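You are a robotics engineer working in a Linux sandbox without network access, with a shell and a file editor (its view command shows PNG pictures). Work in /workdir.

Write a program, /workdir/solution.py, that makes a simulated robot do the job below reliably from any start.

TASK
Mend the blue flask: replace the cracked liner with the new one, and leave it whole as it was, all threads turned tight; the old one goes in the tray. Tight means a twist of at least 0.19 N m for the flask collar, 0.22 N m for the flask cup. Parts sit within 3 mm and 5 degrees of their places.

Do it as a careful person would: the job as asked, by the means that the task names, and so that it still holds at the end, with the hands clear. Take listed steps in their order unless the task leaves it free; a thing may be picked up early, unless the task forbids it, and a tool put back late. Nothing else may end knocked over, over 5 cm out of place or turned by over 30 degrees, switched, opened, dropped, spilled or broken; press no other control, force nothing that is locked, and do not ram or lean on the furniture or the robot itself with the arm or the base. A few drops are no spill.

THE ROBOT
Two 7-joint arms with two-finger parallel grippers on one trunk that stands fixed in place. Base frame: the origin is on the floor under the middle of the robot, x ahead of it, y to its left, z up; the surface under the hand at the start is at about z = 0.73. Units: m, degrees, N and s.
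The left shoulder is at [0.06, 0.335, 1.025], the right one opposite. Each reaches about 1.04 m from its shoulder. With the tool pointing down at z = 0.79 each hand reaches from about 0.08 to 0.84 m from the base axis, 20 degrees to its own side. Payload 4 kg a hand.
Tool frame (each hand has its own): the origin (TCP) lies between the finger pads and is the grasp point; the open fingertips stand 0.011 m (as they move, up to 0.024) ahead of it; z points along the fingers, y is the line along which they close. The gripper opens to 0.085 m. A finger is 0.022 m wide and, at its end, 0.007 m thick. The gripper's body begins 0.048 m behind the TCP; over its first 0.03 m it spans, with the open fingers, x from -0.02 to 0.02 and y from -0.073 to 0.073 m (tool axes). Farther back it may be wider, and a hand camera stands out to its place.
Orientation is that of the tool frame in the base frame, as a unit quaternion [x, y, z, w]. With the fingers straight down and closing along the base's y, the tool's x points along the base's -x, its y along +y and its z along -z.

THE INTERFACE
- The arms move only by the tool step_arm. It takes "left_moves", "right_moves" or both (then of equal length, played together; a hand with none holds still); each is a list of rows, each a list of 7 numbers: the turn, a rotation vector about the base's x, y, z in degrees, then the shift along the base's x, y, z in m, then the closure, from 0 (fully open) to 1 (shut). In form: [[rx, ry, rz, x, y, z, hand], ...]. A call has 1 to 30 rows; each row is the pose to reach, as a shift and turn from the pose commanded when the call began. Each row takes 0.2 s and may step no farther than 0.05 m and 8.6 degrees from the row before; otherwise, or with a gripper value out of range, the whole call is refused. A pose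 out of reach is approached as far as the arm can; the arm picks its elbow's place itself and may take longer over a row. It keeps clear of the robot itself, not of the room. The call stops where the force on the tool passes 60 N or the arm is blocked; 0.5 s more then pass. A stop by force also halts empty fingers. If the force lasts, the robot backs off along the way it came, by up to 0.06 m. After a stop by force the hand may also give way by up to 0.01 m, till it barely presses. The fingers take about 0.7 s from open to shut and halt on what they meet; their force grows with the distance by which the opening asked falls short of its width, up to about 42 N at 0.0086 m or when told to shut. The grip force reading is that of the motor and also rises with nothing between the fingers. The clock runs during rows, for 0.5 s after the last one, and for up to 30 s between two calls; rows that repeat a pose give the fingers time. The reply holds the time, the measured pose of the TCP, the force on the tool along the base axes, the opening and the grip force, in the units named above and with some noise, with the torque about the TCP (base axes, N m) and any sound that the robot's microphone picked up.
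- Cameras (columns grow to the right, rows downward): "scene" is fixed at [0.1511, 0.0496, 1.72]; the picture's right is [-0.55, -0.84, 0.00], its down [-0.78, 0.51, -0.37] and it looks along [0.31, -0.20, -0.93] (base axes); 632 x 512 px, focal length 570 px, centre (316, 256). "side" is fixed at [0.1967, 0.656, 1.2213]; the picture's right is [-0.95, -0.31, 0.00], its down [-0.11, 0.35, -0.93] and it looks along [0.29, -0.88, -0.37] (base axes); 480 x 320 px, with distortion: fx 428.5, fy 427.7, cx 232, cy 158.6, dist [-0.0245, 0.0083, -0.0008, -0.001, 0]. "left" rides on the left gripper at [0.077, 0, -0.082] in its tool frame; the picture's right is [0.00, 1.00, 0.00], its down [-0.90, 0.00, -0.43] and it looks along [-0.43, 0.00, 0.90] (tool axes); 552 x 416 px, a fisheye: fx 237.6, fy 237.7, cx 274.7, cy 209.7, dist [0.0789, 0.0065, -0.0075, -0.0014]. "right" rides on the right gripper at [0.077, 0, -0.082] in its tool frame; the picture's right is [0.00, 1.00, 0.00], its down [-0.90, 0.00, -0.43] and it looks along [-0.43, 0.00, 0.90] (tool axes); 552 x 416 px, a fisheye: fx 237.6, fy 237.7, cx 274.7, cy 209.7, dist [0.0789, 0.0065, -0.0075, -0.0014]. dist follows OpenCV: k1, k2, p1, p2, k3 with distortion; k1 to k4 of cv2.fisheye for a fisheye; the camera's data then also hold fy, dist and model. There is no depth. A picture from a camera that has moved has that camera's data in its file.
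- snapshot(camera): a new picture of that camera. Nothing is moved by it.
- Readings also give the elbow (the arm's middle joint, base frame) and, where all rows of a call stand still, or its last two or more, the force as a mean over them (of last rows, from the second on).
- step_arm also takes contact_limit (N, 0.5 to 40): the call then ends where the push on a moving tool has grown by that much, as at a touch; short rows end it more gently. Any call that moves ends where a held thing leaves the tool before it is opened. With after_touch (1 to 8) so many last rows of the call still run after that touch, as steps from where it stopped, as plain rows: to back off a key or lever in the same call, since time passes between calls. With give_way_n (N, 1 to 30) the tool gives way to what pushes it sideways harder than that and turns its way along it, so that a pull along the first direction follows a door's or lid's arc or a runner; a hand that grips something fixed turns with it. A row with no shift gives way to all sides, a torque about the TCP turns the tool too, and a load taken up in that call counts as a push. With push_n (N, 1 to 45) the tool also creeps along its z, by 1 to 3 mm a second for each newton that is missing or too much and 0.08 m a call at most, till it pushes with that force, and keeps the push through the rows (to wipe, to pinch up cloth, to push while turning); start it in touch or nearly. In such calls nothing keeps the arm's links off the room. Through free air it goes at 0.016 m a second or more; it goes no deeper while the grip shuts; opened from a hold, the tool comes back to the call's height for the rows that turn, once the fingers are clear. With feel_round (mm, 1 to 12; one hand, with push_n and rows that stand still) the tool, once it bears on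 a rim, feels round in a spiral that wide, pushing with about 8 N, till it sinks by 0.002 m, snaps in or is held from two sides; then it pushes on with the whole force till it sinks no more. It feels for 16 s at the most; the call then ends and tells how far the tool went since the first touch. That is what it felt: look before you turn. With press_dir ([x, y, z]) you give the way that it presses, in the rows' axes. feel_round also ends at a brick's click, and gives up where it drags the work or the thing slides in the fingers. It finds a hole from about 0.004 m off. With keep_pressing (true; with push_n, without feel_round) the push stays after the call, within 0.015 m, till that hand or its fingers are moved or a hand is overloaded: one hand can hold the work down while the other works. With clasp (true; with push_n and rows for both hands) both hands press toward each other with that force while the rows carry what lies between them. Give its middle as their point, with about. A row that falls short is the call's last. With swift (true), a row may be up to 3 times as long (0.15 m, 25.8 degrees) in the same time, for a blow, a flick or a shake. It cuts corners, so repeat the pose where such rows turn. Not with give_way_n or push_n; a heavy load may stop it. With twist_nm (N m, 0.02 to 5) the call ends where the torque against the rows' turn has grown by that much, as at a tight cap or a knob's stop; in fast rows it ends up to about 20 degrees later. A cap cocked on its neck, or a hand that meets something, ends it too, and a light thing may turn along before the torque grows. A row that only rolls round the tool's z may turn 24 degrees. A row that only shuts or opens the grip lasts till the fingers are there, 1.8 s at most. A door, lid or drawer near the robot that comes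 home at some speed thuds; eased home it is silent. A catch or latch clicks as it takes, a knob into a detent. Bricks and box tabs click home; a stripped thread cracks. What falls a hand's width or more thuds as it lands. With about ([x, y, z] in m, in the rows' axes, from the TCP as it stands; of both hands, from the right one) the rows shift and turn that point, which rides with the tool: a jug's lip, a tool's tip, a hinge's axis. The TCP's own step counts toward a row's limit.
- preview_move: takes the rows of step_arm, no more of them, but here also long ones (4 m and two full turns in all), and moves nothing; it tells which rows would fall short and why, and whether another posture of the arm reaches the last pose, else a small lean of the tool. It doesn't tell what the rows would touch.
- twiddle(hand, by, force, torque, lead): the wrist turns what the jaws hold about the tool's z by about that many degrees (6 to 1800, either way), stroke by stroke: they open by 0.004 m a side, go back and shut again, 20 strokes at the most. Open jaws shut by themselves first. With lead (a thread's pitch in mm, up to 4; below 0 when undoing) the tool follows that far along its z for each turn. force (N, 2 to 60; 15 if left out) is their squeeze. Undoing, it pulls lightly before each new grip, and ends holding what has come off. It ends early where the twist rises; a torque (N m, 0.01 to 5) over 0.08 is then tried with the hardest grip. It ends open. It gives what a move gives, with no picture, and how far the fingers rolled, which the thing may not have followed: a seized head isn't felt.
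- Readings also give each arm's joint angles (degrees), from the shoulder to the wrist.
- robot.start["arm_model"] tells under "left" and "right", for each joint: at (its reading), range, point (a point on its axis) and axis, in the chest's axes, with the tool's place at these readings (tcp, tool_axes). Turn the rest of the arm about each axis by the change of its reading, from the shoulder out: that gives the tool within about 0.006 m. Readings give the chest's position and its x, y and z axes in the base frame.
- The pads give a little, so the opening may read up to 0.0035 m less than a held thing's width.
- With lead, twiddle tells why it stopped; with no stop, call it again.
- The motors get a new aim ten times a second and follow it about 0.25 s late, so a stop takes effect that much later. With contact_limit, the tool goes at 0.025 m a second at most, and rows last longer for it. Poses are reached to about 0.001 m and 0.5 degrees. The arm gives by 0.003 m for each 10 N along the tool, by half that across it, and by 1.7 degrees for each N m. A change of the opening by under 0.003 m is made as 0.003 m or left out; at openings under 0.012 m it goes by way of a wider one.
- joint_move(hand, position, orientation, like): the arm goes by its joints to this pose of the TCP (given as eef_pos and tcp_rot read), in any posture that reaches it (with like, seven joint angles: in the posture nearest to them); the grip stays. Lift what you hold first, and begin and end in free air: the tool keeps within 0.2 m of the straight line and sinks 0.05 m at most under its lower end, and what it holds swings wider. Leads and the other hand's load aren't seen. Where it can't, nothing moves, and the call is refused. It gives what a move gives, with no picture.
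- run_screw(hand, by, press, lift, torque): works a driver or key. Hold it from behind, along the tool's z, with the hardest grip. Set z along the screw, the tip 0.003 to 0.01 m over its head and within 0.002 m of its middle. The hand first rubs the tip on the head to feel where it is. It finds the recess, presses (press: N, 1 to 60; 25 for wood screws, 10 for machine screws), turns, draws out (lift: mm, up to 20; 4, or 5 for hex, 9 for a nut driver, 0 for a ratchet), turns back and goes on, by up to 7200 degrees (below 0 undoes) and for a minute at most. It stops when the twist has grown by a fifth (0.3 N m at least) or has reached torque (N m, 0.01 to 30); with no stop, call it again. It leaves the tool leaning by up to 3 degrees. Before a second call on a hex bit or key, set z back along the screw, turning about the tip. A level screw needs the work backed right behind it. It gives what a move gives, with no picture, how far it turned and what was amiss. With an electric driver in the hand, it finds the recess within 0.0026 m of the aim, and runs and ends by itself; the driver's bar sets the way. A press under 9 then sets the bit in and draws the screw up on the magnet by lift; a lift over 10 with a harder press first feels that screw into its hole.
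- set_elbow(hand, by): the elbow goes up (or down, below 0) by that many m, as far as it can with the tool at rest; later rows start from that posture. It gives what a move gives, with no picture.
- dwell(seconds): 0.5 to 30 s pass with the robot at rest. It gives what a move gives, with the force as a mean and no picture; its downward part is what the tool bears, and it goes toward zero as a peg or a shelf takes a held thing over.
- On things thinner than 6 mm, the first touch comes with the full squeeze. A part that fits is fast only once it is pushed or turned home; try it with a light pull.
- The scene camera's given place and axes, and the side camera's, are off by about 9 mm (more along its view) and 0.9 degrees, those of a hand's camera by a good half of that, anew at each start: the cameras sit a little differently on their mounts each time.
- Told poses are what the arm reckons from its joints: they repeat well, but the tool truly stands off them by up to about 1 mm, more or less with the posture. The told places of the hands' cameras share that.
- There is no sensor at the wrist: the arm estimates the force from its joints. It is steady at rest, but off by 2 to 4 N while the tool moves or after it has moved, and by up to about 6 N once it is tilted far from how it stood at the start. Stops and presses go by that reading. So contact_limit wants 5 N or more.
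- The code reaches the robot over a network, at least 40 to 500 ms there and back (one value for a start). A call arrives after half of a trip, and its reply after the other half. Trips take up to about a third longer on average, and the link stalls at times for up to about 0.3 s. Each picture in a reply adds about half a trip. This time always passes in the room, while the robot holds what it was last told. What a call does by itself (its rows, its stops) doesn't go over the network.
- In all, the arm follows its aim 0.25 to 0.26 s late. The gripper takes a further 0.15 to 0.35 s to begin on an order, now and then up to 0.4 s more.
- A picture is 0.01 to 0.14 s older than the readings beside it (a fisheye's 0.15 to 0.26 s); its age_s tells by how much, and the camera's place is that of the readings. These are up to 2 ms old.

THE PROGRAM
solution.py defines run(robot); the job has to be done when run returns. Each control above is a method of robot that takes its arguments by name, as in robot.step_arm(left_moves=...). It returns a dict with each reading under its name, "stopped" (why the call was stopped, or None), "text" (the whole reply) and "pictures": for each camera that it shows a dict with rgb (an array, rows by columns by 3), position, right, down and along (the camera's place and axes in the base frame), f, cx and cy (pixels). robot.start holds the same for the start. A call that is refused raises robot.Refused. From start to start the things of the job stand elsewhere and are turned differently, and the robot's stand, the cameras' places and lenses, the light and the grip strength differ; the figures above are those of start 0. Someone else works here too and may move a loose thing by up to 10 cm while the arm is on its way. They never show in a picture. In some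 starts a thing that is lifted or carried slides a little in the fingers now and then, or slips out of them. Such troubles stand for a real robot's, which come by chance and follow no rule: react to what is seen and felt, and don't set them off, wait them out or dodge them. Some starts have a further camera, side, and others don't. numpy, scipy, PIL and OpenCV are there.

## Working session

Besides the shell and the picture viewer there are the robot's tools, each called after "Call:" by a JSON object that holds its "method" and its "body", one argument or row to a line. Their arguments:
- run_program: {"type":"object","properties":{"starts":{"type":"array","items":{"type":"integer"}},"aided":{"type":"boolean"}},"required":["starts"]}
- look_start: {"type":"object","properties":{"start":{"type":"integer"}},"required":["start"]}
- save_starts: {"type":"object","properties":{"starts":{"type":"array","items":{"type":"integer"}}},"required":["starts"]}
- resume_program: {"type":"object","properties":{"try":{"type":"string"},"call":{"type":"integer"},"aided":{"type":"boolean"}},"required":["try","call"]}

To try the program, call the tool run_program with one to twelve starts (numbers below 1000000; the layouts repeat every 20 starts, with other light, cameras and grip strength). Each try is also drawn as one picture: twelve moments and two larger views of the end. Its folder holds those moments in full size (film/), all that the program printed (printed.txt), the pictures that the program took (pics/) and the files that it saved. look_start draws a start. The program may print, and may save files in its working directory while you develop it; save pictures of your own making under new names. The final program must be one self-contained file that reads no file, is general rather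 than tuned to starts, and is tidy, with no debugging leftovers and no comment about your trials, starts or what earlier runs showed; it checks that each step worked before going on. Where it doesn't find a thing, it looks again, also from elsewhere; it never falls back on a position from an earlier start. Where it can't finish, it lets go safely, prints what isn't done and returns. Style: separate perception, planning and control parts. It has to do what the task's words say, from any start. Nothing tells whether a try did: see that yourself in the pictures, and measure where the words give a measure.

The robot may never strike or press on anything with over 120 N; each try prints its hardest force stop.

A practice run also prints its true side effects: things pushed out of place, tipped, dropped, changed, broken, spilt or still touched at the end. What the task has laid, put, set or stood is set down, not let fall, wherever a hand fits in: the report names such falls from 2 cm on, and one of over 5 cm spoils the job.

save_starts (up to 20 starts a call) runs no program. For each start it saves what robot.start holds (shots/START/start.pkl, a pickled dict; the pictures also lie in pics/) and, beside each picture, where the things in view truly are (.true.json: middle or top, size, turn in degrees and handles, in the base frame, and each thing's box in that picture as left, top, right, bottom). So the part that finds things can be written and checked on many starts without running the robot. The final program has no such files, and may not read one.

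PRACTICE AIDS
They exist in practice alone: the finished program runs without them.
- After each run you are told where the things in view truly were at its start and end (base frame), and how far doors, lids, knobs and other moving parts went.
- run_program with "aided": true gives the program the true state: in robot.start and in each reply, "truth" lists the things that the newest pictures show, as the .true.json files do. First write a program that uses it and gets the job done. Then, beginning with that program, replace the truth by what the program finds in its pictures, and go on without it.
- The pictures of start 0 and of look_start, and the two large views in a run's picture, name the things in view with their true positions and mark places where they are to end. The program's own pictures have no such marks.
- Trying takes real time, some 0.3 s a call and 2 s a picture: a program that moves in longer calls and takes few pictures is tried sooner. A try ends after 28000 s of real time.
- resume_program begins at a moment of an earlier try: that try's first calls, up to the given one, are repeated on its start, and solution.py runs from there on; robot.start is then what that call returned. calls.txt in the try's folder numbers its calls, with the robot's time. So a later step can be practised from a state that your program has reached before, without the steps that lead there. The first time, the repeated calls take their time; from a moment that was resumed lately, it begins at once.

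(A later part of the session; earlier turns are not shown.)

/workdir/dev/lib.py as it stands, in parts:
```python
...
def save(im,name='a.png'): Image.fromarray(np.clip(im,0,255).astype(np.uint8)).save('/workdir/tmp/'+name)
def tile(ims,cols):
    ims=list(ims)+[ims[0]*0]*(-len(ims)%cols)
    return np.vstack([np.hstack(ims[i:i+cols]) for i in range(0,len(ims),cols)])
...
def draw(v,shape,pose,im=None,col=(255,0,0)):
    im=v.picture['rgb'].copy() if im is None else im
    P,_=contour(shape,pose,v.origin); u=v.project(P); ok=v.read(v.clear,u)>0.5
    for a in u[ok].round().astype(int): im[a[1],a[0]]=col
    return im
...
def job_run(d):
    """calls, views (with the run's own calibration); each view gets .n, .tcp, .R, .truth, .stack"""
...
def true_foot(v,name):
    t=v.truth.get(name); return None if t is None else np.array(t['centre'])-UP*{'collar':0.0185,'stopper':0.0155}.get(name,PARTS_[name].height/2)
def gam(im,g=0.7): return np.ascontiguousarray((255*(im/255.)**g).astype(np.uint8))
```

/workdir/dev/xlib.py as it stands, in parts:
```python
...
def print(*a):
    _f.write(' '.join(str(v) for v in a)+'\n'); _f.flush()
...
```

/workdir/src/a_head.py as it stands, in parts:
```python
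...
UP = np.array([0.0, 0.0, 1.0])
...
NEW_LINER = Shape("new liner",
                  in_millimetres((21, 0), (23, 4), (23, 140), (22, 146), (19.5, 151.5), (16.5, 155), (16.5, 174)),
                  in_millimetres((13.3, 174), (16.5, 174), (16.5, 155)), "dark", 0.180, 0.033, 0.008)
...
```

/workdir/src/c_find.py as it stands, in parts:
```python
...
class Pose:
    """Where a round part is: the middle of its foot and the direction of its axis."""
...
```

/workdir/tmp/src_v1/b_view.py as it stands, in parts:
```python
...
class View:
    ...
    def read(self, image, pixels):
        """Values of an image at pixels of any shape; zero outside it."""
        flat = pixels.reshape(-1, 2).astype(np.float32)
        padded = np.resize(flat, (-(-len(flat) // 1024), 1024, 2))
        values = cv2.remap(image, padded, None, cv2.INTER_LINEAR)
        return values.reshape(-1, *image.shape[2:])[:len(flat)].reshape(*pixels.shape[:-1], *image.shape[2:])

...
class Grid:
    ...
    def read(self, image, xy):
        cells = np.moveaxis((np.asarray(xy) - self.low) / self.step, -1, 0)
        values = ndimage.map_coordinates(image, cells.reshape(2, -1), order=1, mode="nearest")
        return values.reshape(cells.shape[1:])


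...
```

```bash
cd /workdir; for r in 160 162 168 179 171 166; do echo == $r; python dev/show.py 021_start$r 0 10000 | grep -E "FORCED|TROUBLE|MOVED|scene" | grep -v "FORCED SET" | cut -c1-200 | head -24; done
```

```text
== 160
18 26s scene ['cracked liner', 'collar', 'stopper', 'cup'] [ 0.5923 -0.0489] {'new liner': array([0.4686, 0.1289])}
52 114s FORCED ['unscrew/pull_free', 'cup', 0, 'drop'] mend/take_off/unscrew/pull_free/feel/move
55 118s TROUBLE the cup has slipped out of the right hand
81 168s scene ['cracked liner', 'collar', 'stopper', 'cup'] [ 0.592 -0.05 ] {'new liner': array([0.4686, 0.1289])}
102 214s TROUBLE the right hand did not get hold of the cup
127 263s scene ['cracked liner', 'collar', 'stopper', 'cup'] [ 0.5917 -0.0486] {'new liner': array([0.4686, 0.1289])}
148 309s TROUBLE the right hand did not get hold of the cup
173 358s scene ['cracked liner', 'collar', 'stopper', 'cup'] [ 0.59 -0.05] {'new liner': array([0.4689, 0.1293])}
194 404s TROUBLE the right hand did not get hold of the cup
219 452s scene ['cracked liner', 'collar', 'stopper', 'cup'] [ 0.59   -0.0499] {'new liner': array([0.4689, 0.1293])}
240 499s TROUBLE the right hand did not get hold of the cup
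265 548s scene ['cracked liner', 'collar', 'stopper', 'cup'] [ 0.5871 -0.05  ] {'new liner': array([0.4689, 0.1293])}
286 595s TROUBLE the right hand did not get hold of the cup
311 645s scene ['cracked liner', 'collar', 'stopper', 'cup'] [ 0.5868 -0.0506] {'new liner': array([0.4689, 0.1293])}
332 690s TROUBLE the right hand did not get hold of the cup
357 739s scene ['cracked liner', 'collar', 'stopper', 'cup'] [ 0.586 -0.05 ] {'new liner': array([0.4689, 0.1293])}
378 785s TROUBLE the right hand did not get hold of the cup
403 835s scene ['cracked liner', 'collar', 'stopper', 'cup'] [ 0.5831 -0.0506] {'new liner': array([0.4689, 0.1293])}
424 881s TROUBLE the right hand did not get hold of the cup
449 930s scene ['cracked liner', 'collar', 'stopper', 'cup'] [ 0.5837 -0.0509] {'new liner': array([0.4689, 0.1293])}
470 975s TROUBLE the right hand did not get hold of the cup
== 162
18 27s scene ['cracked liner', 'collar', 'stopper', 'cup'] [0.5129 0.096 ] {'new liner': array([0.4637, 0.1954])}
28 45s TROUBLE the new liner has slipped out of the left hand
52 87s scene ['cracked liner', 'collar', 'stopper', 'cup'] [0.5129 0.096 ] {'new liner': array([0.4643, 0.1954])}
62 102s FORCED ['take_hold/set_down/carry', 'new liner', 0, 'raise'] mend/take_hold/set_down/carry/bring/go/move
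62 102s TROUBLE forced
92 157s scene ['cracked liner', 'collar', 'stopper', 'cup'] [0.5133 0.096 ] {'new liner': array([ 0.4809, -0.0393])}
104 185s FORCED ['take_hold/shift_flask/bring', None, 0, 'raise'] mend/take_hold/shift_flask/bring/go/move
104 185s TROUBLE forced
129 233s scene ['cracked liner', 'collar', 'stopper', 'cup'] [0.512 0.096] {'new liner': array([ 0.4809, -0.0393])}
267 516s FORCED ['take_off/set_down/carry', 'cracked liner', 0, 'raise'] mend/take_off/set_down/carry/raise_elbow
267 516s TROUBLE forced
300 579s scene [] [0.478 0.058] {'new liner': array([ 0.4809, -0.0393]), 'cup': array([0.3404, 0.0395]), 'stopper': array([0.3448, 0.1361]), 'collar': array([ 0.3411, -0.0602]), 'cracked liner': array
324 620s MOVED new liner [ 0.5607 -0.0592] [ 0.5447 -0.0672]
324 620s TROUBLE something has been moved
345 662s scene [] [0.4783 0.0583] {'cup': array([0.3404, 0.0395]), 'stopper': array([0.3448, 0.1361]), 'collar': array([ 0.3411, -0.0602]), 'cracked liner': array([ 0.4109, -0.1947]), 'new liner': arr
377 721s FORCED ['put_on/carry', 'new liner', 0, 'raise'] mend/put_on/carry/bring/go/move
377 721s TROUBLE forced
412 786s scene [] [0.4774 0.0588] {'cup': array([0.3404, 0.0395]), 'stopper': array([0.3448, 0.1361]), 'collar': array([ 0.3411, -0.0602]), 'cracked liner': array([ 0.4109, -0.1947]), 'new liner': arr
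515 983s FORCED ['put_on/let_go', None, 0, 'raise'] mend/put_on/let_go/go/move
515 983s TROUBLE forced
540 1032s scene ['new liner', 'collar'] [0.4766 0.0603] {'cup': array([0.3404, 0.0395]), 'stopper': array([0.3448, 0.1361]), 'cracked liner': array([ 0.4109, -0.1947])}
604 1175s TROUBLE the right hand did not get hold of the collar
630 1229s scene ['new liner'] [0.4766 0.0608] {'cup': array([0.3404, 0.0395]), 'stopper': array([0.3448, 0.1361]), 'cracked liner': array([ 0.4109, -0.1947]), 'collar': array([ 0.4866, -0.0177])}
846 1620s FORCED ['put_flask_back/shift_flask/bring', None, 0, 'raise'] mend/put_flask_back/shift_flask/bring/go/move
== 168
18 24s scene ['cracked liner', 'collar', 'stopper', 'cup'] [0.3571 0.0128] {'new liner': array([0.414 , 0.1894])}
71 132s FORCED ['take_off/set_down/carry', 'cup', 0, 'raise'] mend/take_off/set_down/carry/raise_elbow
71 132s TROUBLE forced
102 190s scene ['cracked liner', 'collar', 'stopper'] [0.3571 0.0128] {'new liner': array([0.2575, 0.1205]), 'cup': array([ 0.4802, -0.0612])}
150 285s FORCED ['take_off/unscrew/turn', 'collar', 0, 'raise'] mend/take_off/unscrew/turn/rows
150 285s TROUBLE forced
176 334s scene ['cracked liner', 'collar'] [0.3568 0.0129] {'new liner': array([0.2581, 0.1211]), 'cup': array([ 0.4802, -0.0606]), 'stopper': array([0.5003, 0.0414])}
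238 461s TROUBLE the cracked liner has slipped out of the right hand
264 506s scene ['cracked liner'] [0.3551 0.0129] {'new liner': array([0.2575, 0.1205]), 'cup': array([ 0.4802, -0.0606]), 'stopper': array([0.5003, 0.0414]), 'collar': array([ 0.2577, -0.0804])}
297 571s FORCED ['put_on/measure_flask', None, 0, 'raise'] mend/put_on/measure_flask/fly/go/move
297 571s TROUBLE forced
322 618s scene [] [0.3553 0.0126] {'new liner': array([0.2581, 0.1202]), 'cup': array([ 0.4802, -0.0606]), 'stopper': array([0.5003, 0.0414]), 'collar': array([ 0.2586, -0.0807]), 'cracked liner': arr
393 771s FORCED ['screw_on/turn', 'collar', 0, 'raise'] mend/put_on/screw_on/turn/rows
393 771s TROUBLE forced
419 819s scene ['new liner', 'collar'] [0.3559 0.0134] {'cup': array([ 0.4808, -0.0596]), 'stopper': array([0.5009, 0.042 ]), 'cracked liner': array([ 0.4127, -0.1949])}
566 1103s FORCED ['put_on/seat', 'cup', 0, 'raise'] mend/put_on/seat/lower/feel/move
566 1103s TROUBLE forced
598 1163s scene ['new liner', 'collar', 'stopper'] [0.354  0.0131] {'cracked liner': array([ 0.4124, -0.1958]), 'cup': array([ 0.4796, -0.0596])}
== 179
18 24s scene ['cracked liner', 'collar', 'stopper', 'cup'] [ 0.4843 -0.0349] {'new liner': array([0.4649, 0.122 ])}
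69 128s FORCED ['unscrew/pull_free', 'cup', 0, 'drop'] mend/take_off/unscrew/pull_free/feel/move
72 132s TROUBLE the cup has slipped out of the right hand
98 181s scene ['cracked liner', 'collar', 'stopper', 'cup'] [ 0.4837 -0.0349] {'new liner': array([0.3816, 0.082 ])}
119 226s TROUBLE the right hand did not get hold of the cup
144 272s scene ['cracked liner', 'collar', 'stopper', 'cup'] [ 0.4826 -0.0329] {'new liner': array([0.3816, 0.082 ])}
165 317s TROUBLE the right hand did not get hold of the cup
190 366s scene ['cracked liner', 'collar', 'stopper', 'cup'] [ 0.482 -0.034] {'new liner': array([0.3816, 0.082 ])}
211 410s TROUBLE the right hand did not get hold of the cup
236 456s scene ['cracked liner', 'collar', 'stopper', 'cup'] [ 0.4814 -0.0329] {'new liner': array([0.3816, 0.0827])}
257 502s TROUBLE the right hand did not get hold of the cup
282 549s scene ['cracked liner', 'collar', 'stopper', 'cup'] [ 0.4806 -0.0326] {'new liner': array([0.3816, 0.0827])}
303 593s TROUBLE the right hand did not get hold of the cup
328 642s scene ['cracked liner', 'collar', 'stopper', 'cup'] [ 0.48  -0.034] {'new liner': array([0.3816, 0.0827])}
349 685s TROUBLE the right hand did not get hold of the cup
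374 732s scene ['cracked liner', 'collar', 'stopper', 'cup'] [ 0.48  -0.032] {'new liner': array([0.3816, 0.0827])}
395 776s TROUBLE the right hand did not get hold of the cup
420 824s scene ['cracked liner', 'collar', 'stopper', 'cup'] [ 0.4779 -0.0329] {'new liner': array([0.3816, 0.0827])}
441 868s TROUBLE the right hand did not get hold of the cup
466 915s scene ['cracked liner', 'collar', 'stopper', 'cup'] [ 0.478  -0.0329] {'new liner': array([0.3816, 0.0827])}
487 959s TROUBLE the right hand did not get hold of the cup
== 171
18 23s scene ['cracked liner', 'collar', 'stopper', 'cup'] [0.618 0.046] {'new liner': array([0.4949, 0.0753])}
29 42s FORCED ['take_hold/set_down/carry', 'new liner', 0, 'raise'] mend/take_hold/set_down/carry/bring/go/move
29 42s TROUBLE forced
59 90s scene ['cracked liner', 'collar', 'stopper', 'cup'] [0.6183 0.0454] {'new liner': array([0.4816, 0.0207])}
88 146s FORCED ['take_hold/shift_flask/bring', None, 0, 'raise'] mend/take_hold/shift_flask/bring/go/move
88 146s TROUBLE forced
113 190s scene ['cracked liner', 'collar', 'stopper', 'cup'] [0.6157 0.0444] {'new liner': array([0.4001, 0.0198])}
239 438s FORCED ['take_off/set_down/carry', 'cracked liner', 0, 'raise'] mend/take_off/set_down/carry/raise_elbow
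239 438s TROUBLE forced
271 494s scene [] [0.5371 0.0014] {'new liner': array([0.4001, 0.0198]), 'cup': array([ 0.3594, -0.0995]), 'stopper': array([0.3599, 0.1409]), 'collar': array([ 0.6403, -0.0813]), 'cracked liner': arr
302 546s TROUBLE the new liner has slipped out of the right hand
328 596s scene [] [0.5351 0.0011] {'cup': array([ 0.3596, -0.0989]), 'stopper': array([0.3599, 0.1409]), 'collar': array([ 0.6403, -0.0804]), 'cracked liner': array([ 0.5166, -0.19  ]), 'new liner': a
358 649s FORCED ['put_on/carry', 'new liner', 0, 'raise'] mend/put_on/carry/bring/go/move
358 649s TROUBLE forced
390 704s scene [] [0.5349 0.0014] {'cup': array([ 0.3596, -0.0989]), 'stopper': array([0.3596, 0.1419]), 'collar': array([ 0.6403, -0.0804]), 'cracked liner': array([ 0.5166, -0.1893]), 'new liner': a
480 876s FORCED ['put_on/let_go', None, 0, 'raise'] mend/put_on/let_go/go/move
480 876s TROUBLE forced
505 924s scene ['new liner', 'collar'] [0.5357 0.0011] {'cup': array([ 0.3596, -0.0989]), 'stopper': array([0.3596, 0.1419]), 'cracked liner': array([ 0.5166, -0.1893])}
655 1184s TROUBLE the stopper has slipped out of the right hand
681 1231s scene ['new liner', 'collar'] [0.5354 0.0024] {'cup': array([ 0.3596, -0.0989]), 'cracked liner': array([ 0.5166, -0.1893]), 'stopper': array([0.392, 0.12 ])}
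777 1399s FORCED ['put_flask_back/shift_flask/bring', None, 0, 'raise'] mend/put_flask_back/shift_flask/bring/go/move
777 1399s TROUBLE forced
803 1446s scene ['new liner', 'collar', 'stopper', 'cup'] [0.6186 0.0477] {'cracked liner': array([ 0.5163, -0.1896])}
== 166
18 25s scene ['cracked liner', 'collar', 'stopper', 'cup'] [0.4386 0.0331] {'new liner': array([0.568 , 0.2156])}
71 139s FORCED ['take_off/set_down/carry', 'cup', 0, 'raise'] mend/take_off/set_down/carry/raise_elbow
71 139s TROUBLE forced
103 199s scene ['cracked liner', 'collar', 'stopper'] [0.4383 0.0331] {'new liner': array([ 0.5368, -0.0577]), 'cup': array([ 0.4211, -0.118 ])}
152 300s FORCED ['take_off/unscrew/turn', 'collar', 0, 'raise'] mend/take_off/unscrew/turn/rows
152 300s TROUBLE forced
178 353s scene ['cracked liner', 'collar'] [0.4374 0.0323] {'new liner': array([ 0.5368, -0.0577]), 'cup': array([ 0.4211, -0.118 ]), 'stopper': array([ 0.4211, -0.2378])}
254 516s FORCED ['put_on/measure_flask', None, 0, 'raise'] mend/put_on/measure_flask/fly/go/move
254 516s TROUBLE forced
279 564s scene [] [0.436 0.032] {'new liner': array([ 0.5368, -0.0577]), 'cup': array([ 0.4211, -0.118 ]), 'stopper': array([ 0.4211, -0.2378]), 'collar': array([0.5606, 0.0608]), 'cracked liner': arr
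331 662s TROUBLE the right hand did not get hold of the collar
357 712s scene ['new liner'] [0.4357 0.0309] {'cup': array([ 0.4211, -0.118 ]), 'stopper': array([ 0.4211, -0.2378]), 'cracked liner': array([ 0.5937, -0.2338]), 'collar': array([0.5376, 0.0116])}
408 818s FORCED ['screw_on/turn', 'collar', 0, 'raise'] mend/put_on/screw_on/turn/rows
408 818s TROUBLE forced
434 867s scene ['new liner', 'collar'] [0.4369 0.0313] {'cup': array([ 0.4214, -0.1186]), 'stopper': array([ 0.4211, -0.2378]), 'cracked liner': array([ 0.5937, -0.2338])}
595 1178s FORCED ['put_on/seat', 'cup', 0, 'raise'] mend/put_on/seat/lower/feel/move
595 1178s TROUBLE forced
627 1245s scene ['new liner', 'collar', 'stopper'] [0.4376 0.0326] {'cracked liner': array([ 0.5937, -0.2338]), 'cup': array([ 0.4792, -0.0985])}
```

```bash
cd /workdir; s(){ echo "== $1"; python dev/show.py 021_start$1 $2 $3 tcs | grep -v -E " find | tray " | cut -c1-200; }; s 160 48 58; s 160 96 103; s 162 25 30; s 168 232 240; s 171 297 303;  s 171 650 656
```

```text
== 160
48 104s go/move/_forced r [0.5911, -0.0495, 0.906] F [-1.0, -0.1, 0.7] gap 0.0852  
49 106s set_gap/rows/_forced r [0.5917, -0.0495, 0.9068] F [-0.2, 0.6, 2.2] gap 0.0648  
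50 112s turn/rows/_forced r [0.592, -0.0506, 0.908] F [0.2, -1.4, 0.5] gap 0.0648  
51 112s note cup [ 0.0024  0.0004 -0.0027] [-0.0126  0.0037 -0.9999] 0.51
52 |    T | cup (0.591, -0.049, 0.913) t0 y-153
52 114s feel/move/_forced r [0.5917, -0.0496, 0.919] F [0.4, -1.9, -2.9] gap 0.0648  
52 114s FORCED ['unscrew/pull_free', 'cup', 0, 'drop'] mend/take_off/unscrew/pull_free/feel/move
53 |    T | cup (0.592, -0.051, 0.902) t0 y-153
53 115s feel/move/_forced r [0.5916, -0.0497, 0.92] F [-0.1, -0.2, -0.9] gap 0.0848  
54 116s feel/move/_forced r [0.5918, -0.05, 0.9902] F [-0.5, 0.7, -0.1] gap 0.0848  
55 118s feel/move/_forced r [0.5918, -0.0497, 0.9903] F [-0.4, 0.3, 0.4] gap 0.0  
55 118s TROUBLE the cup has slipped out of the right hand
56 119s set_gap/rows/_forced r [0.5918, -0.0497, 0.9903] F [-0.4, 0.3, 0.4] gap 0.02  
57 120s go/move/_forced r [0.5917, -0.0495, 1.0304] F [0.2, -0.4, -0.4] gap 0.02  
58 124s go/move/_forced r [0.4, -0.2602, 1.0992] F [-0.2, 0.0, 0.6] gap 0.02  
== 160
96 205s go/move/_forced r [0.59, -0.051, 0.9904] F [-0.8, 0.2, 0.1] gap 0.0852  
97 206s go/move/_forced r [0.5899, -0.0509, 0.9899] F [0.5, 0.7, 0.5] gap 0.0852  
99 206s slide casing -0.7 0.4 0.24
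99 206s flask ['cracked liner', 'collar', 'stopper', 'cup'] [ 0.5913 -0.0512] [ 0.5909 -0.0504] 0.37 0.32
100 209s go/move/_forced r [0.5917, -0.0516, 0.967] F [0.5, -0.9, 1.6] gap 0.0852  
101 213s feel/move/_forced r [0.5911, -0.0503, 0.9002] F [-0.6, 1.0, 1.3] gap 0.0852  
102 214s set_gap/rows/_forced r [0.5906, -0.0503, 0.9006] F [-1.4, 0.6, 1.4] gap 0.07  
102 214s TROUBLE the right hand did not get hold of the cup
103 216s set_gap/rows/_forced r [0.5906, -0.0503, 0.9007] F [-0.4, 0.9, 0.7] gap 0.0852  
== 162
25 41s feel/move/_forced l [0.4632, 0.1952, 0.9115] F [-0.3, -0.2, 0.6] gap 0.0573  
26 43s set_gap/rows/_forced l [0.4632, 0.1953, 0.9115] F [-0.3, -0.2, 0.6] gap 0.0329  
27 43s note new liner [-0.0001  0.0016  0.0028] [-0.012  -0.0086 -0.9999] 0.49
28 |    T | new liner (0.467, 0.203, 0.818) t5 y-159
28 45s go/move/_forced l [0.4639, 0.1948, 0.9299] F [-0.4, -0.7, 0.7] gap 0.0 stopped in row 2 (left hand): the held thing left the tool; the comman 
28 45s TROUBLE the new liner has slipped out of the left hand
29 47s go/move/_forced r [0.3997, -0.2599, 1.1406] F [2.3, 1.0, -1.2] gap 0.0853  
30 48s go/move/_forced r [0.4001, -0.2604, 1.1001] F [1.1, 2.1, 1.1] gap 0.0853  
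== 168
232 453s set_gap/rows/_forced r [0.3558, 0.0112, 0.9905] F [-0.5, -0.2, -0.4] gap 0.0576  
233 455s go/move/_forced r [0.3559, 0.0112, 0.9418] F [-0.6, -0.8, 0.2] gap 0.0576  
234 456s feel/move/_forced r [0.3558, 0.0111, 0.9176] F [0.5, -0.3, 0.7] gap 0.0576  
235 458s set_gap/rows/_forced r [0.3558, 0.0111, 0.9177] F [0.4, -0.3, 0.7] gap 0.0329  
236 458s note cracked liner [ 0.0019 -0.0002 -0.0006] [-0.0237  0.007  -0.9997] 0.41
237 |    T | cracked liner (0.356, 0.012, 0.837) t0 y-105
237 459s feel/move/_forced r [0.3553, 0.011, 0.9299] F [0.0, -0.5, -0.6] gap 0.0329  
238 |    T | cracked liner (0.357, 0.013, 0.825) t0 y-108
238 461s go/move/_forced r [0.3556, 0.011, 0.999] F [-0.2, 0.2, 0.0] gap 0.0 stopped in row 4 (right hand): the held thing left the tool; the comma 
238 461s TROUBLE the cracked liner has slipped out of the right hand
239 462s set_gap/rows/_forced r [0.3558, 0.0109, 0.9989] F [-0.4, 0.0, 0.1] gap 0.0199  
240 463s go/move/_forced r [0.3556, 0.0105, 1.0397] F [0.8, 0.2, 0.5] gap 0.0199  
== 171
297 540s set_gap/rows/_forced r [0.4002, 0.0194, 0.9731] F [0.5, 0.6, 0.3] gap 0.0568  
298 541s go/move/_forced r [0.4002, 0.0196, 0.9335] F [1.5, -0.7, 1.0] gap 0.0568  
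299 542s feel/move/_forced r [0.4001, 0.0182, 0.9097] F [0.9, -0.9, 1.3] gap 0.0568  
300 544s set_gap/rows/_forced r [0.4001, 0.0182, 0.91] F [0.9, -0.9, 1.3] gap 0.032  
301 544s note new liner [-0.0018  0.      0.0012] [ 0.0003  0.0045 -1.    ] 0.34
302 |    T | new liner (0.403, 0.021, 0.817) t1 y31
302 546s go/move/_forced r [0.4005, 0.0187, 0.9884] F [-0.1, -0.6, -0.6] gap 0.0 stopped in row 5 (right hand): the held thing left the tool; the comma 
302 546s TROUBLE the new liner has slipped out of the right hand
303 547s set_gap/rows/_forced r [0.4004, 0.0186, 0.9884] F [-0.1, -0.8, -0.5] gap 0.02  
== 171
650 1176s feel/move/_forced r [0.3613, 0.1397, 0.764] F [0.5, -0.3, 1.1] gap 0.0624  
651 1178s set_gap/rows/_forced r [0.3617, 0.1402, 0.7644] F [0.9, -0.6, 0.5] gap 0.0376  
652 1178s note stopper [ 0.0006  0.0007 -0.0007] [-0.0325  0.0035 -0.9995] 0.49
653 |    T | stopper (0.361, 0.14, 0.953) t0 y85
653 1181s go/move/_forced r [0.3613, 0.1398, 0.9719] F [0.6, -0.6, 0.0] gap 0.0376  
654 1183s carry/raise_elbow/_forced r [0.3611, 0.1402, 0.9712] F [0.6, -0.8, 0.1] gap 0.0376  
655 |    T | stopper (0.394, 0.12, 0.746) t1 y88
655 1184s go/move/_forced r [0.4199, 0.0938, 0.9717] F [0.5, -0.8, 1.0] gap 0.0208 stopped in row 4 (right hand): the held thing left the tool; the comma 
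655 1184s TROUBLE the stopper has slipped out of the right hand
656 1185s set_gap/rows/_forced r [0.4202, 0.0936, 0.9718] F [0.2, -0.9, 1.1] gap 0.0412  
```

```bash
cd /workdir; s(){ echo "== $1"; python dev/show.py 021_start$1 $2 $3 tcs | grep -v -E " find | tray " | cut -c1-200; }; s 162 590 608; s 166 318 334; s 162 305 324
```

```text
== 162
590 1150s go/move/_forced r [0.4762, 0.0607, 1.0006] F [0.4, 2.3, 0.5] gap 0.0822  
591 1151s go/move/_forced r [0.4764, 0.0605, 0.9903] F [1.5, 0.7, 0.3] gap 0.0822  
593 1156s go/move/_forced r [0.476, 0.0603, 0.9919] F [1.2, 2.3, -2.0] gap 0.0822  
594 1157s go/move/_forced r [0.4762, 0.0602, 0.9915] F [0.7, 1.3, 1.2] gap 0.0822  
596 1157s slide casing -0.0 0.0 0.33
596 1157s flask ['new liner'] [0.4764 0.0604] [0.476  0.0608] 0.35 0.41
597 1161s fly/raise_elbow/_forced r [0.4767, 0.0601, 0.9917] F [1.4, 4.6, -0.3] gap 0.0822  
598 1165s go/move/_forced r [0.3999, -0.0609, 1.0006] F [1.9, 1.2, -0.4] gap 0.0822  
600 |    T | collar (0.403, -0.06, 0.749) t0 y61
600 1168s go/move/_forced r [0.3997, -0.0603, 0.8381] F [0.2, 1.9, 2.6] gap 0.0822  
601 |    T | collar (0.449, -0.037, 0.748) t0 y61
602 |    T | collar (0.486, -0.018, 0.748) t0 y62
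602 1170s go/move/_forced r [0.4022, -0.06, 0.7981] F [0.6, 1.9, 1.6] gap 0.0822  
603 1173s feel/move/_forced r [0.4022, -0.0603, 0.757] F [0.5, 2.5, 1.1] gap 0.0822  
604 1175s set_gap/rows/_forced r [0.4022, -0.0604, 0.7571] F [0.6, 2.3, 1.1] gap 0.0  
604 1175s TROUBLE the right hand did not get hold of the collar
605 1176s set_gap/rows/_forced r [0.4021, -0.0604, 0.7572] F [0.4, 2.4, 1.1] gap 0.0201  
606 1178s go/move/_forced r [0.4023, -0.0606, 1.0014] F [1.2, 1.9, 0.8] gap 0.0201  
607 1181s go/move/_forced r [0.3996, -0.2601, 1.0996] F [0.4, 2.5, -1.5] gap 0.0201  
608 1183s set_gap/rows/_forced r [0.3997, -0.2598, 1.0995] F [0.3, 2.5, -1.5] gap 0.0853  
== 166
318 641s go/move/_forced r [0.4355, 0.0328, 0.9903] F [-1.6, 0.5, -0.8] gap 0.0568  
320 646s go/move/_forced r [0.4354, 0.0322, 0.9916] F [-0.8, -0.5, -0.9] gap 0.0568  
321 647s go/move/_forced r [0.4356, 0.032, 0.9919] F [-0.1, 0.4, -1.1] gap 0.0568  
323 647s slide casing -0.8 0.9 0.26
323 647s flask ['new liner'] [0.435  0.0326] [0.4352 0.0321] 0.34 0.34
324 651s go/move/_forced r [0.5605, 0.0608, 1.0009] F [-1.0, 0.3, -1.5] gap 0.0568  
326 654s go/move/_forced r [0.5614, 0.0621, 0.8391] F [-1.9, 0.3, -0.7] gap 0.0568  
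328 655s set_gap/rows/_forced r [0.5615, 0.062, 0.8391] F [-1.8, 0.3, -0.8] gap 0.0821  
329 |    T | collar (0.537, 0.011, 0.748) t0 y-79
329 657s go/move/_forced r [0.5613, 0.0613, 0.7986] F [0.2, -0.8, -0.4] gap 0.0821  
330 660s feel/move/_forced r [0.5611, 0.0601, 0.7571] F [0.7, 1.0, -0.9] gap 0.0821  
331 662s set_gap/rows/_forced r [0.5612, 0.061, 0.7572] F [0.2, 0.9, -1.2] gap 0.0  
331 662s TROUBLE the right hand did not get hold of the collar
332 663s set_gap/rows/_forced r [0.5612, 0.061, 0.7572] F [0.3, 0.9, -1.1] gap 0.02  
333 665s go/move/_forced r [0.5612, 0.0603, 1.0015] F [-0.9, 0.6, -1.7] gap 0.02  
334 668s go/move/_forced r [0.3999, -0.2604, 1.0998] F [-0.2, 0.6, -1.1] gap 0.02  
== 162
305 588s set_gap/rows/_forced r [0.4818, -0.0403, 0.9748] F [-0.9, 0.9, 2.0] gap 0.0573  
306 589s go/move/_forced r [0.4818, -0.0396, 0.9344] F [0.0, 1.0, -0.8] gap 0.0573  
307 591s feel/move/_forced r [0.4813, -0.0394, 0.9112] F [0.5, 1.0, 1.3] gap 0.0573  
308 593s set_gap/rows/_forced r [0.4814, -0.0394, 0.9111] F [0.4, 1.1, 1.3] gap 0.0329  
309 593s note new liner [-0.0178  0.0005  0.0023] [ 0.0885  0.0019 -0.9961] 0.36
310 |    T | new liner (0.482, -0.039, 0.832) t0 y-178
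310 594s go/move/_forced r [0.4813, -0.0391, 0.9261] F [0.0, -0.1, -2.2] gap 0.0329  
311 |    T | new liner (0.561, -0.061, 0.832) t0 y176
311 596s go/move/_forced r [0.5602, -0.0611, 0.926] F [-1.0, 0.6, 0.7] gap 0.0329  
312 596s slide new liner -1.5 5.2 0.41
313 598s go/move/_forced r [0.5599, -0.061, 0.926] F [-1.1, 0.5, 0.7] gap 0.0329  
314 |    T | new liner (0.553, -0.064, 0.832) t5 y176
314 599s go/move/_forced r [0.5595, -0.0596, 0.9256] F [1.2, 2.5, -2.8] gap 0.0329  
315 599s slide new liner -1.9 0.0 0.41
316 |    T | new liner (0.553, -0.064, 0.818) t5 y176
316 601s feel/move/_forced r [0.5598, -0.0596, 0.9121] F [0.6, 1.4, 1.5] gap 0.0329 stopped in row 6 (right hand): the force on the tool changed by as muc 
316 601s down new liner [0.0007 0.0008 0.001 ]
317 |    T | new liner (0.546, -0.07, 0.817) t2 y176
317 603s set_gap/rows/_forced r [0.5598, -0.0597, 0.912] F [0.4, 1.5, 1.3] gap 0.0577  
318 |    T | new liner (0.546, -0.067, 0.817) t0 y176
318 604s go/move/_forced r [0.5598, -0.0597, 1.0009] F [1.3, 2.4, 0.3] gap 0.0573  
319 607s go/move/_forced r [0.4001, -0.2597, 1.0997] F [2.6, 1.8, -1.7] gap 0.0573  
320 608s set_gap/rows/_forced r [0.4002, -0.2596, 1.0996] F [2.6, 1.7, -1.9] gap 0.0853  
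321 618s take_hold/change_posture/_forced l [0.4196, 0.2204, 1.1001] F [0.9, -2.9, -0.1] gap 0.0853  
322 620s go/move/_forced l [0.4891, 0.1819, 1.0003] F [-0.7, -2.4, 0.7] gap 0.0853  
324 620s MOVED new liner [ 0.5607 -0.0592] [ 0.5447 -0.0672]
324 620s TROUBLE something has been moved
```

```bash
cd /workdir; python - <<'E'
import json
for d,ns in (('021_start160',(41,42,43,49,102,148,194)),('021_start179',(119,165))):
  for l in open(f'runs/{d}/calls.jsonl'):
    c=json.loads(l)
    if c['call']!='say' and c['n'] in ns:
        r=c['reply']; print(c['n'],c['stack'][-4:],r['time_s'],r['right_eef_pos'],r['right_finger_gap'],r['right_gripper_force'],r['right_wrist_force'],r['right_tcp_rot'],r['right_joint angles'][6],r['stopped'],[ (t['name'],t['centre'],t.get('yaw'),t.get('size')) for t in r['truth'] if t['name']=='flask cup'])
E
python dev/show.py 021_start160 36 50 c | cut -c1-150; ls runs/021_start160/pics | sed -n 25,45p
```

```text
41 ['set_gap', 'rows', '_forced', 'call'] 84.1 [0.5923, -0.0504, 0.9041] 0.0852 0.0 [0.3, 0.4, 0.0] [0.396, 0.918, 0.001, 0.001] 101.4 None [('flask cup', [0.591, -0.051, 0.898], 147.0, [0.065, 0.065, 0.08])]
42 ['turn', 'rows', '_forced', 'call'] 88.1 [0.5919, -0.0489, 0.9038] 0.0852 0.0 [-0.1, -0.3, 1.0] [0.783, -0.622, -0.001, -0.001] -72.6 None [('flask cup', [0.592, -0.051, 0.898], 147.0, [0.065, 0.065, 0.08])]
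43 ['go', 'move', '_forced', 'call'] 89.1 [0.5924, -0.0495, 0.9024] 0.0852 0.0 [-0.4, 0.0, 0.9] [0.784, -0.621, 0.0, 0.003] -72.9 None [('flask cup', [0.592, -0.051, 0.898], 147.0, [0.065, 0.065, 0.08])]
49 ['set_gap', 'rows', '_forced', 'call'] 105.6 [0.5917, -0.0495, 0.9068] 0.0648 39.9 [-0.2, 0.6, 2.2] [0.784, -0.621, -0.003, 0.0] -72.4 None [('flask cup', [0.592, -0.051, 0.901], -3.0, [0.065, 0.065, 0.08])]
102 ['set_gap', 'rows', '_forced', 'call'] 214.4 [0.5906, -0.0503, 0.9006] 0.07 37.8 [-1.4, 0.6, 1.4] [0.785, -0.62, -0.003, 0.0] -85.8 None [('flask cup', [0.591, -0.051, 0.902], -153.0, [0.065, 0.065, 0.08])]
148 ['set_gap', 'rows', '_forced', 'call'] 308.6 [0.5888, -0.0514, 0.901] 0.0696 38.0 [-2.2, 0.3, 3.4] [0.784, -0.621, -0.001, -0.001] -85.7 None [('flask cup', [0.589, -0.052, 0.902], -154.0, [0.065, 0.065, 0.08])]
194 ['set_gap', 'rows', '_forced', 'call'] 403.7 [0.5875, -0.0519, 0.9007] 0.07 38.3 [-1.3, 0.2, 1.9] [0.784, -0.62, -0.002, 0.002] -85.2 None [('flask cup', [0.588, -0.052, 0.902], -154.0, [0.065, 0.065, 0.08])]
119 ['set_gap', 'rows', '_forced', 'call'] 225.9 [0.4836, -0.0354, 0.9018] 0.0692 40.3 [-2.1, -0.3, 2.9] [0.821, -0.571, -0.004, 0.001] -78.2 None [('flask cup', [0.484, -0.035, 0.902], 152.0, [0.065, 0.065, 0.08])]
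165 ['set_gap', 'rows', '_forced', 'call'] 316.7 [0.4823, -0.0352, 0.9002] 0.0712 39.7 [1.1, 0.7, 1.5] [0.821, -0.571, -0.001, 0.001] -81.6 None [('flask cup', [0.482, -0.036, 0.902], 152.0, [0.065, 0.065, 0.08])]
36 68s slide casing -0.0 0.0 0.26
36 68s flask ['cracked liner', 'collar', 'stopper', 'cup'] [ 0.5924 -0.0504] [ 0.5913 -0.0486] 0.48 0.47
36 68s tray 0.92 1.15 Tray(xy=array([ 0.516, -0.292]), yaw=np.int64(0))
37 70s go/move/_forced r [0.5921, -0.05, 0.9658] F [0.6, -0.6, -0.2] gap 0.0852  
38 74s feel/move/_forced r [0.5918, -0.0494, 0.9012] F [0.9, 0.4, 1.3] gap 0.0852  
39 76s set_gap/rows/_forced r [0.5916, -0.0495, 0.9017] F [1.3, 0.6, 0.8] gap 0.0644  
40 82s turn/rows/_forced r [0.5926, -0.0499, 0.9042] F [-0.6, -1.9, 2.0] gap 0.0644  
41 84s set_gap/rows/_forced r [0.5923, -0.0504, 0.9041] F [0.3, 0.4, 0.0] gap 0.0852  
42 88s turn/rows/_forced r [0.5919, -0.0489, 0.9038] F [-0.1, -0.3, 1.0] gap 0.0852  
43 89s go/move/_forced r [0.5924, -0.0495, 0.9024] F [-0.4, 0.0, 0.9] gap 0.0852  
44 91s set_gap/rows/_forced r [0.592, -0.0495, 0.9029] F [-1.2, -0.1, 0.9] gap 0.0652  
45 97s turn/rows/_forced r [0.5923, -0.0508, 0.9053] F [1.4, -0.1, -1.1] gap 0.0652  
46 98s set_gap/rows/_forced r [0.5926, -0.0498, 0.905] F [-0.2, 1.2, 0.5] gap 0.0852  
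47 103s turn/rows/_forced r [0.5924, -0.0497, 0.9044] F [-1.0, 0.9, 1.2] gap 0.0852  
48 104s go/move/_forced r [0.5911, -0.0495, 0.906] F [-1.0, -0.1, 0.7] gap 0.0852  
49 106s set_gap/rows/_forced r [0.5917, -0.0495, 0.9068] F [-0.2, 0.6, 2.2] gap 0.0648  
50 112s turn/rows/_forced r [0.592, -0.0506, 0.908] F [0.2, -1.4, 0.5] gap 0.0648  
019_left.json
019_left.png
020_right.json
020_right.png
026_right.json
026_right.png
027_left.json
027_left.png
030_left.json
030_left.png
032_left.json
032_left.png
036_left.json
036_left.png
040_right.json
040_right.png
044_right.json
044_right.png
045_left.json
045_left.png
066_right.json
```

```bash
cd /workdir; cat dev/rec.py; cat > dev/t22.py <<'E'
exec(open('/workdir/dev/lib.py').read())
L,V=job_run('021_start162')
ims=[]
for v in V:
    if v.n in (309,312,315,27):
        f=true_foot(v,'new liner'); im=gam(v.picture['rgb']); im2=draw(v,NEW_LINER,Pose(f,UP),im.copy())
        ims+=[cv2.resize(i[120:416,150:400],None,fx=1.5,fy=1.5) for i in (im,im2)]
save(tile(ims,4))
E
python dev/t22.py
```

```text
import json,glob,os,numpy as np
from PIL import Image
def load_run(d,rgb=True):
    """list of calls; pictures get rgb"""
    L=[json.loads(l) for l in open(d+'/calls.jsonl')]
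    files=sorted(glob.glob(d+'/pics/*.png'),key=lambda f:int(os.path.basename(f).split('_')[0]))
    first={os.path.basename(f)[4:-4]:f for f in files if os.path.basename(f).startswith('000_')}
    rest=[f for f in files if not os.path.basename(f).startswith('000_')]
    k=0
    for c in L:
        if c['call']=='say': continue
        for cam,p in (c['reply'].get('pictures') or {}).items():
            if c['call']=='start': f=first.get(cam)
            else:
                f=rest[k] if k<len(rest) else None; k+=1
                if f: assert f.endswith(cam+'.png'),(f,cam)
            p['file']=f
            for key in ('position','right','down','along','dist'):
                if key in p: p[key]=np.array(p[key])
            if rgb and f: p['rgb']=np.array(Image.open(f).convert('RGB'))
    return L
def truths(L):
    T={}
    for c in L:
        if c['call']=='say': continue
        for t in c['reply'].get('truth') or []:
            if 'centre' in t: T[t['name']]=t
    return T
```

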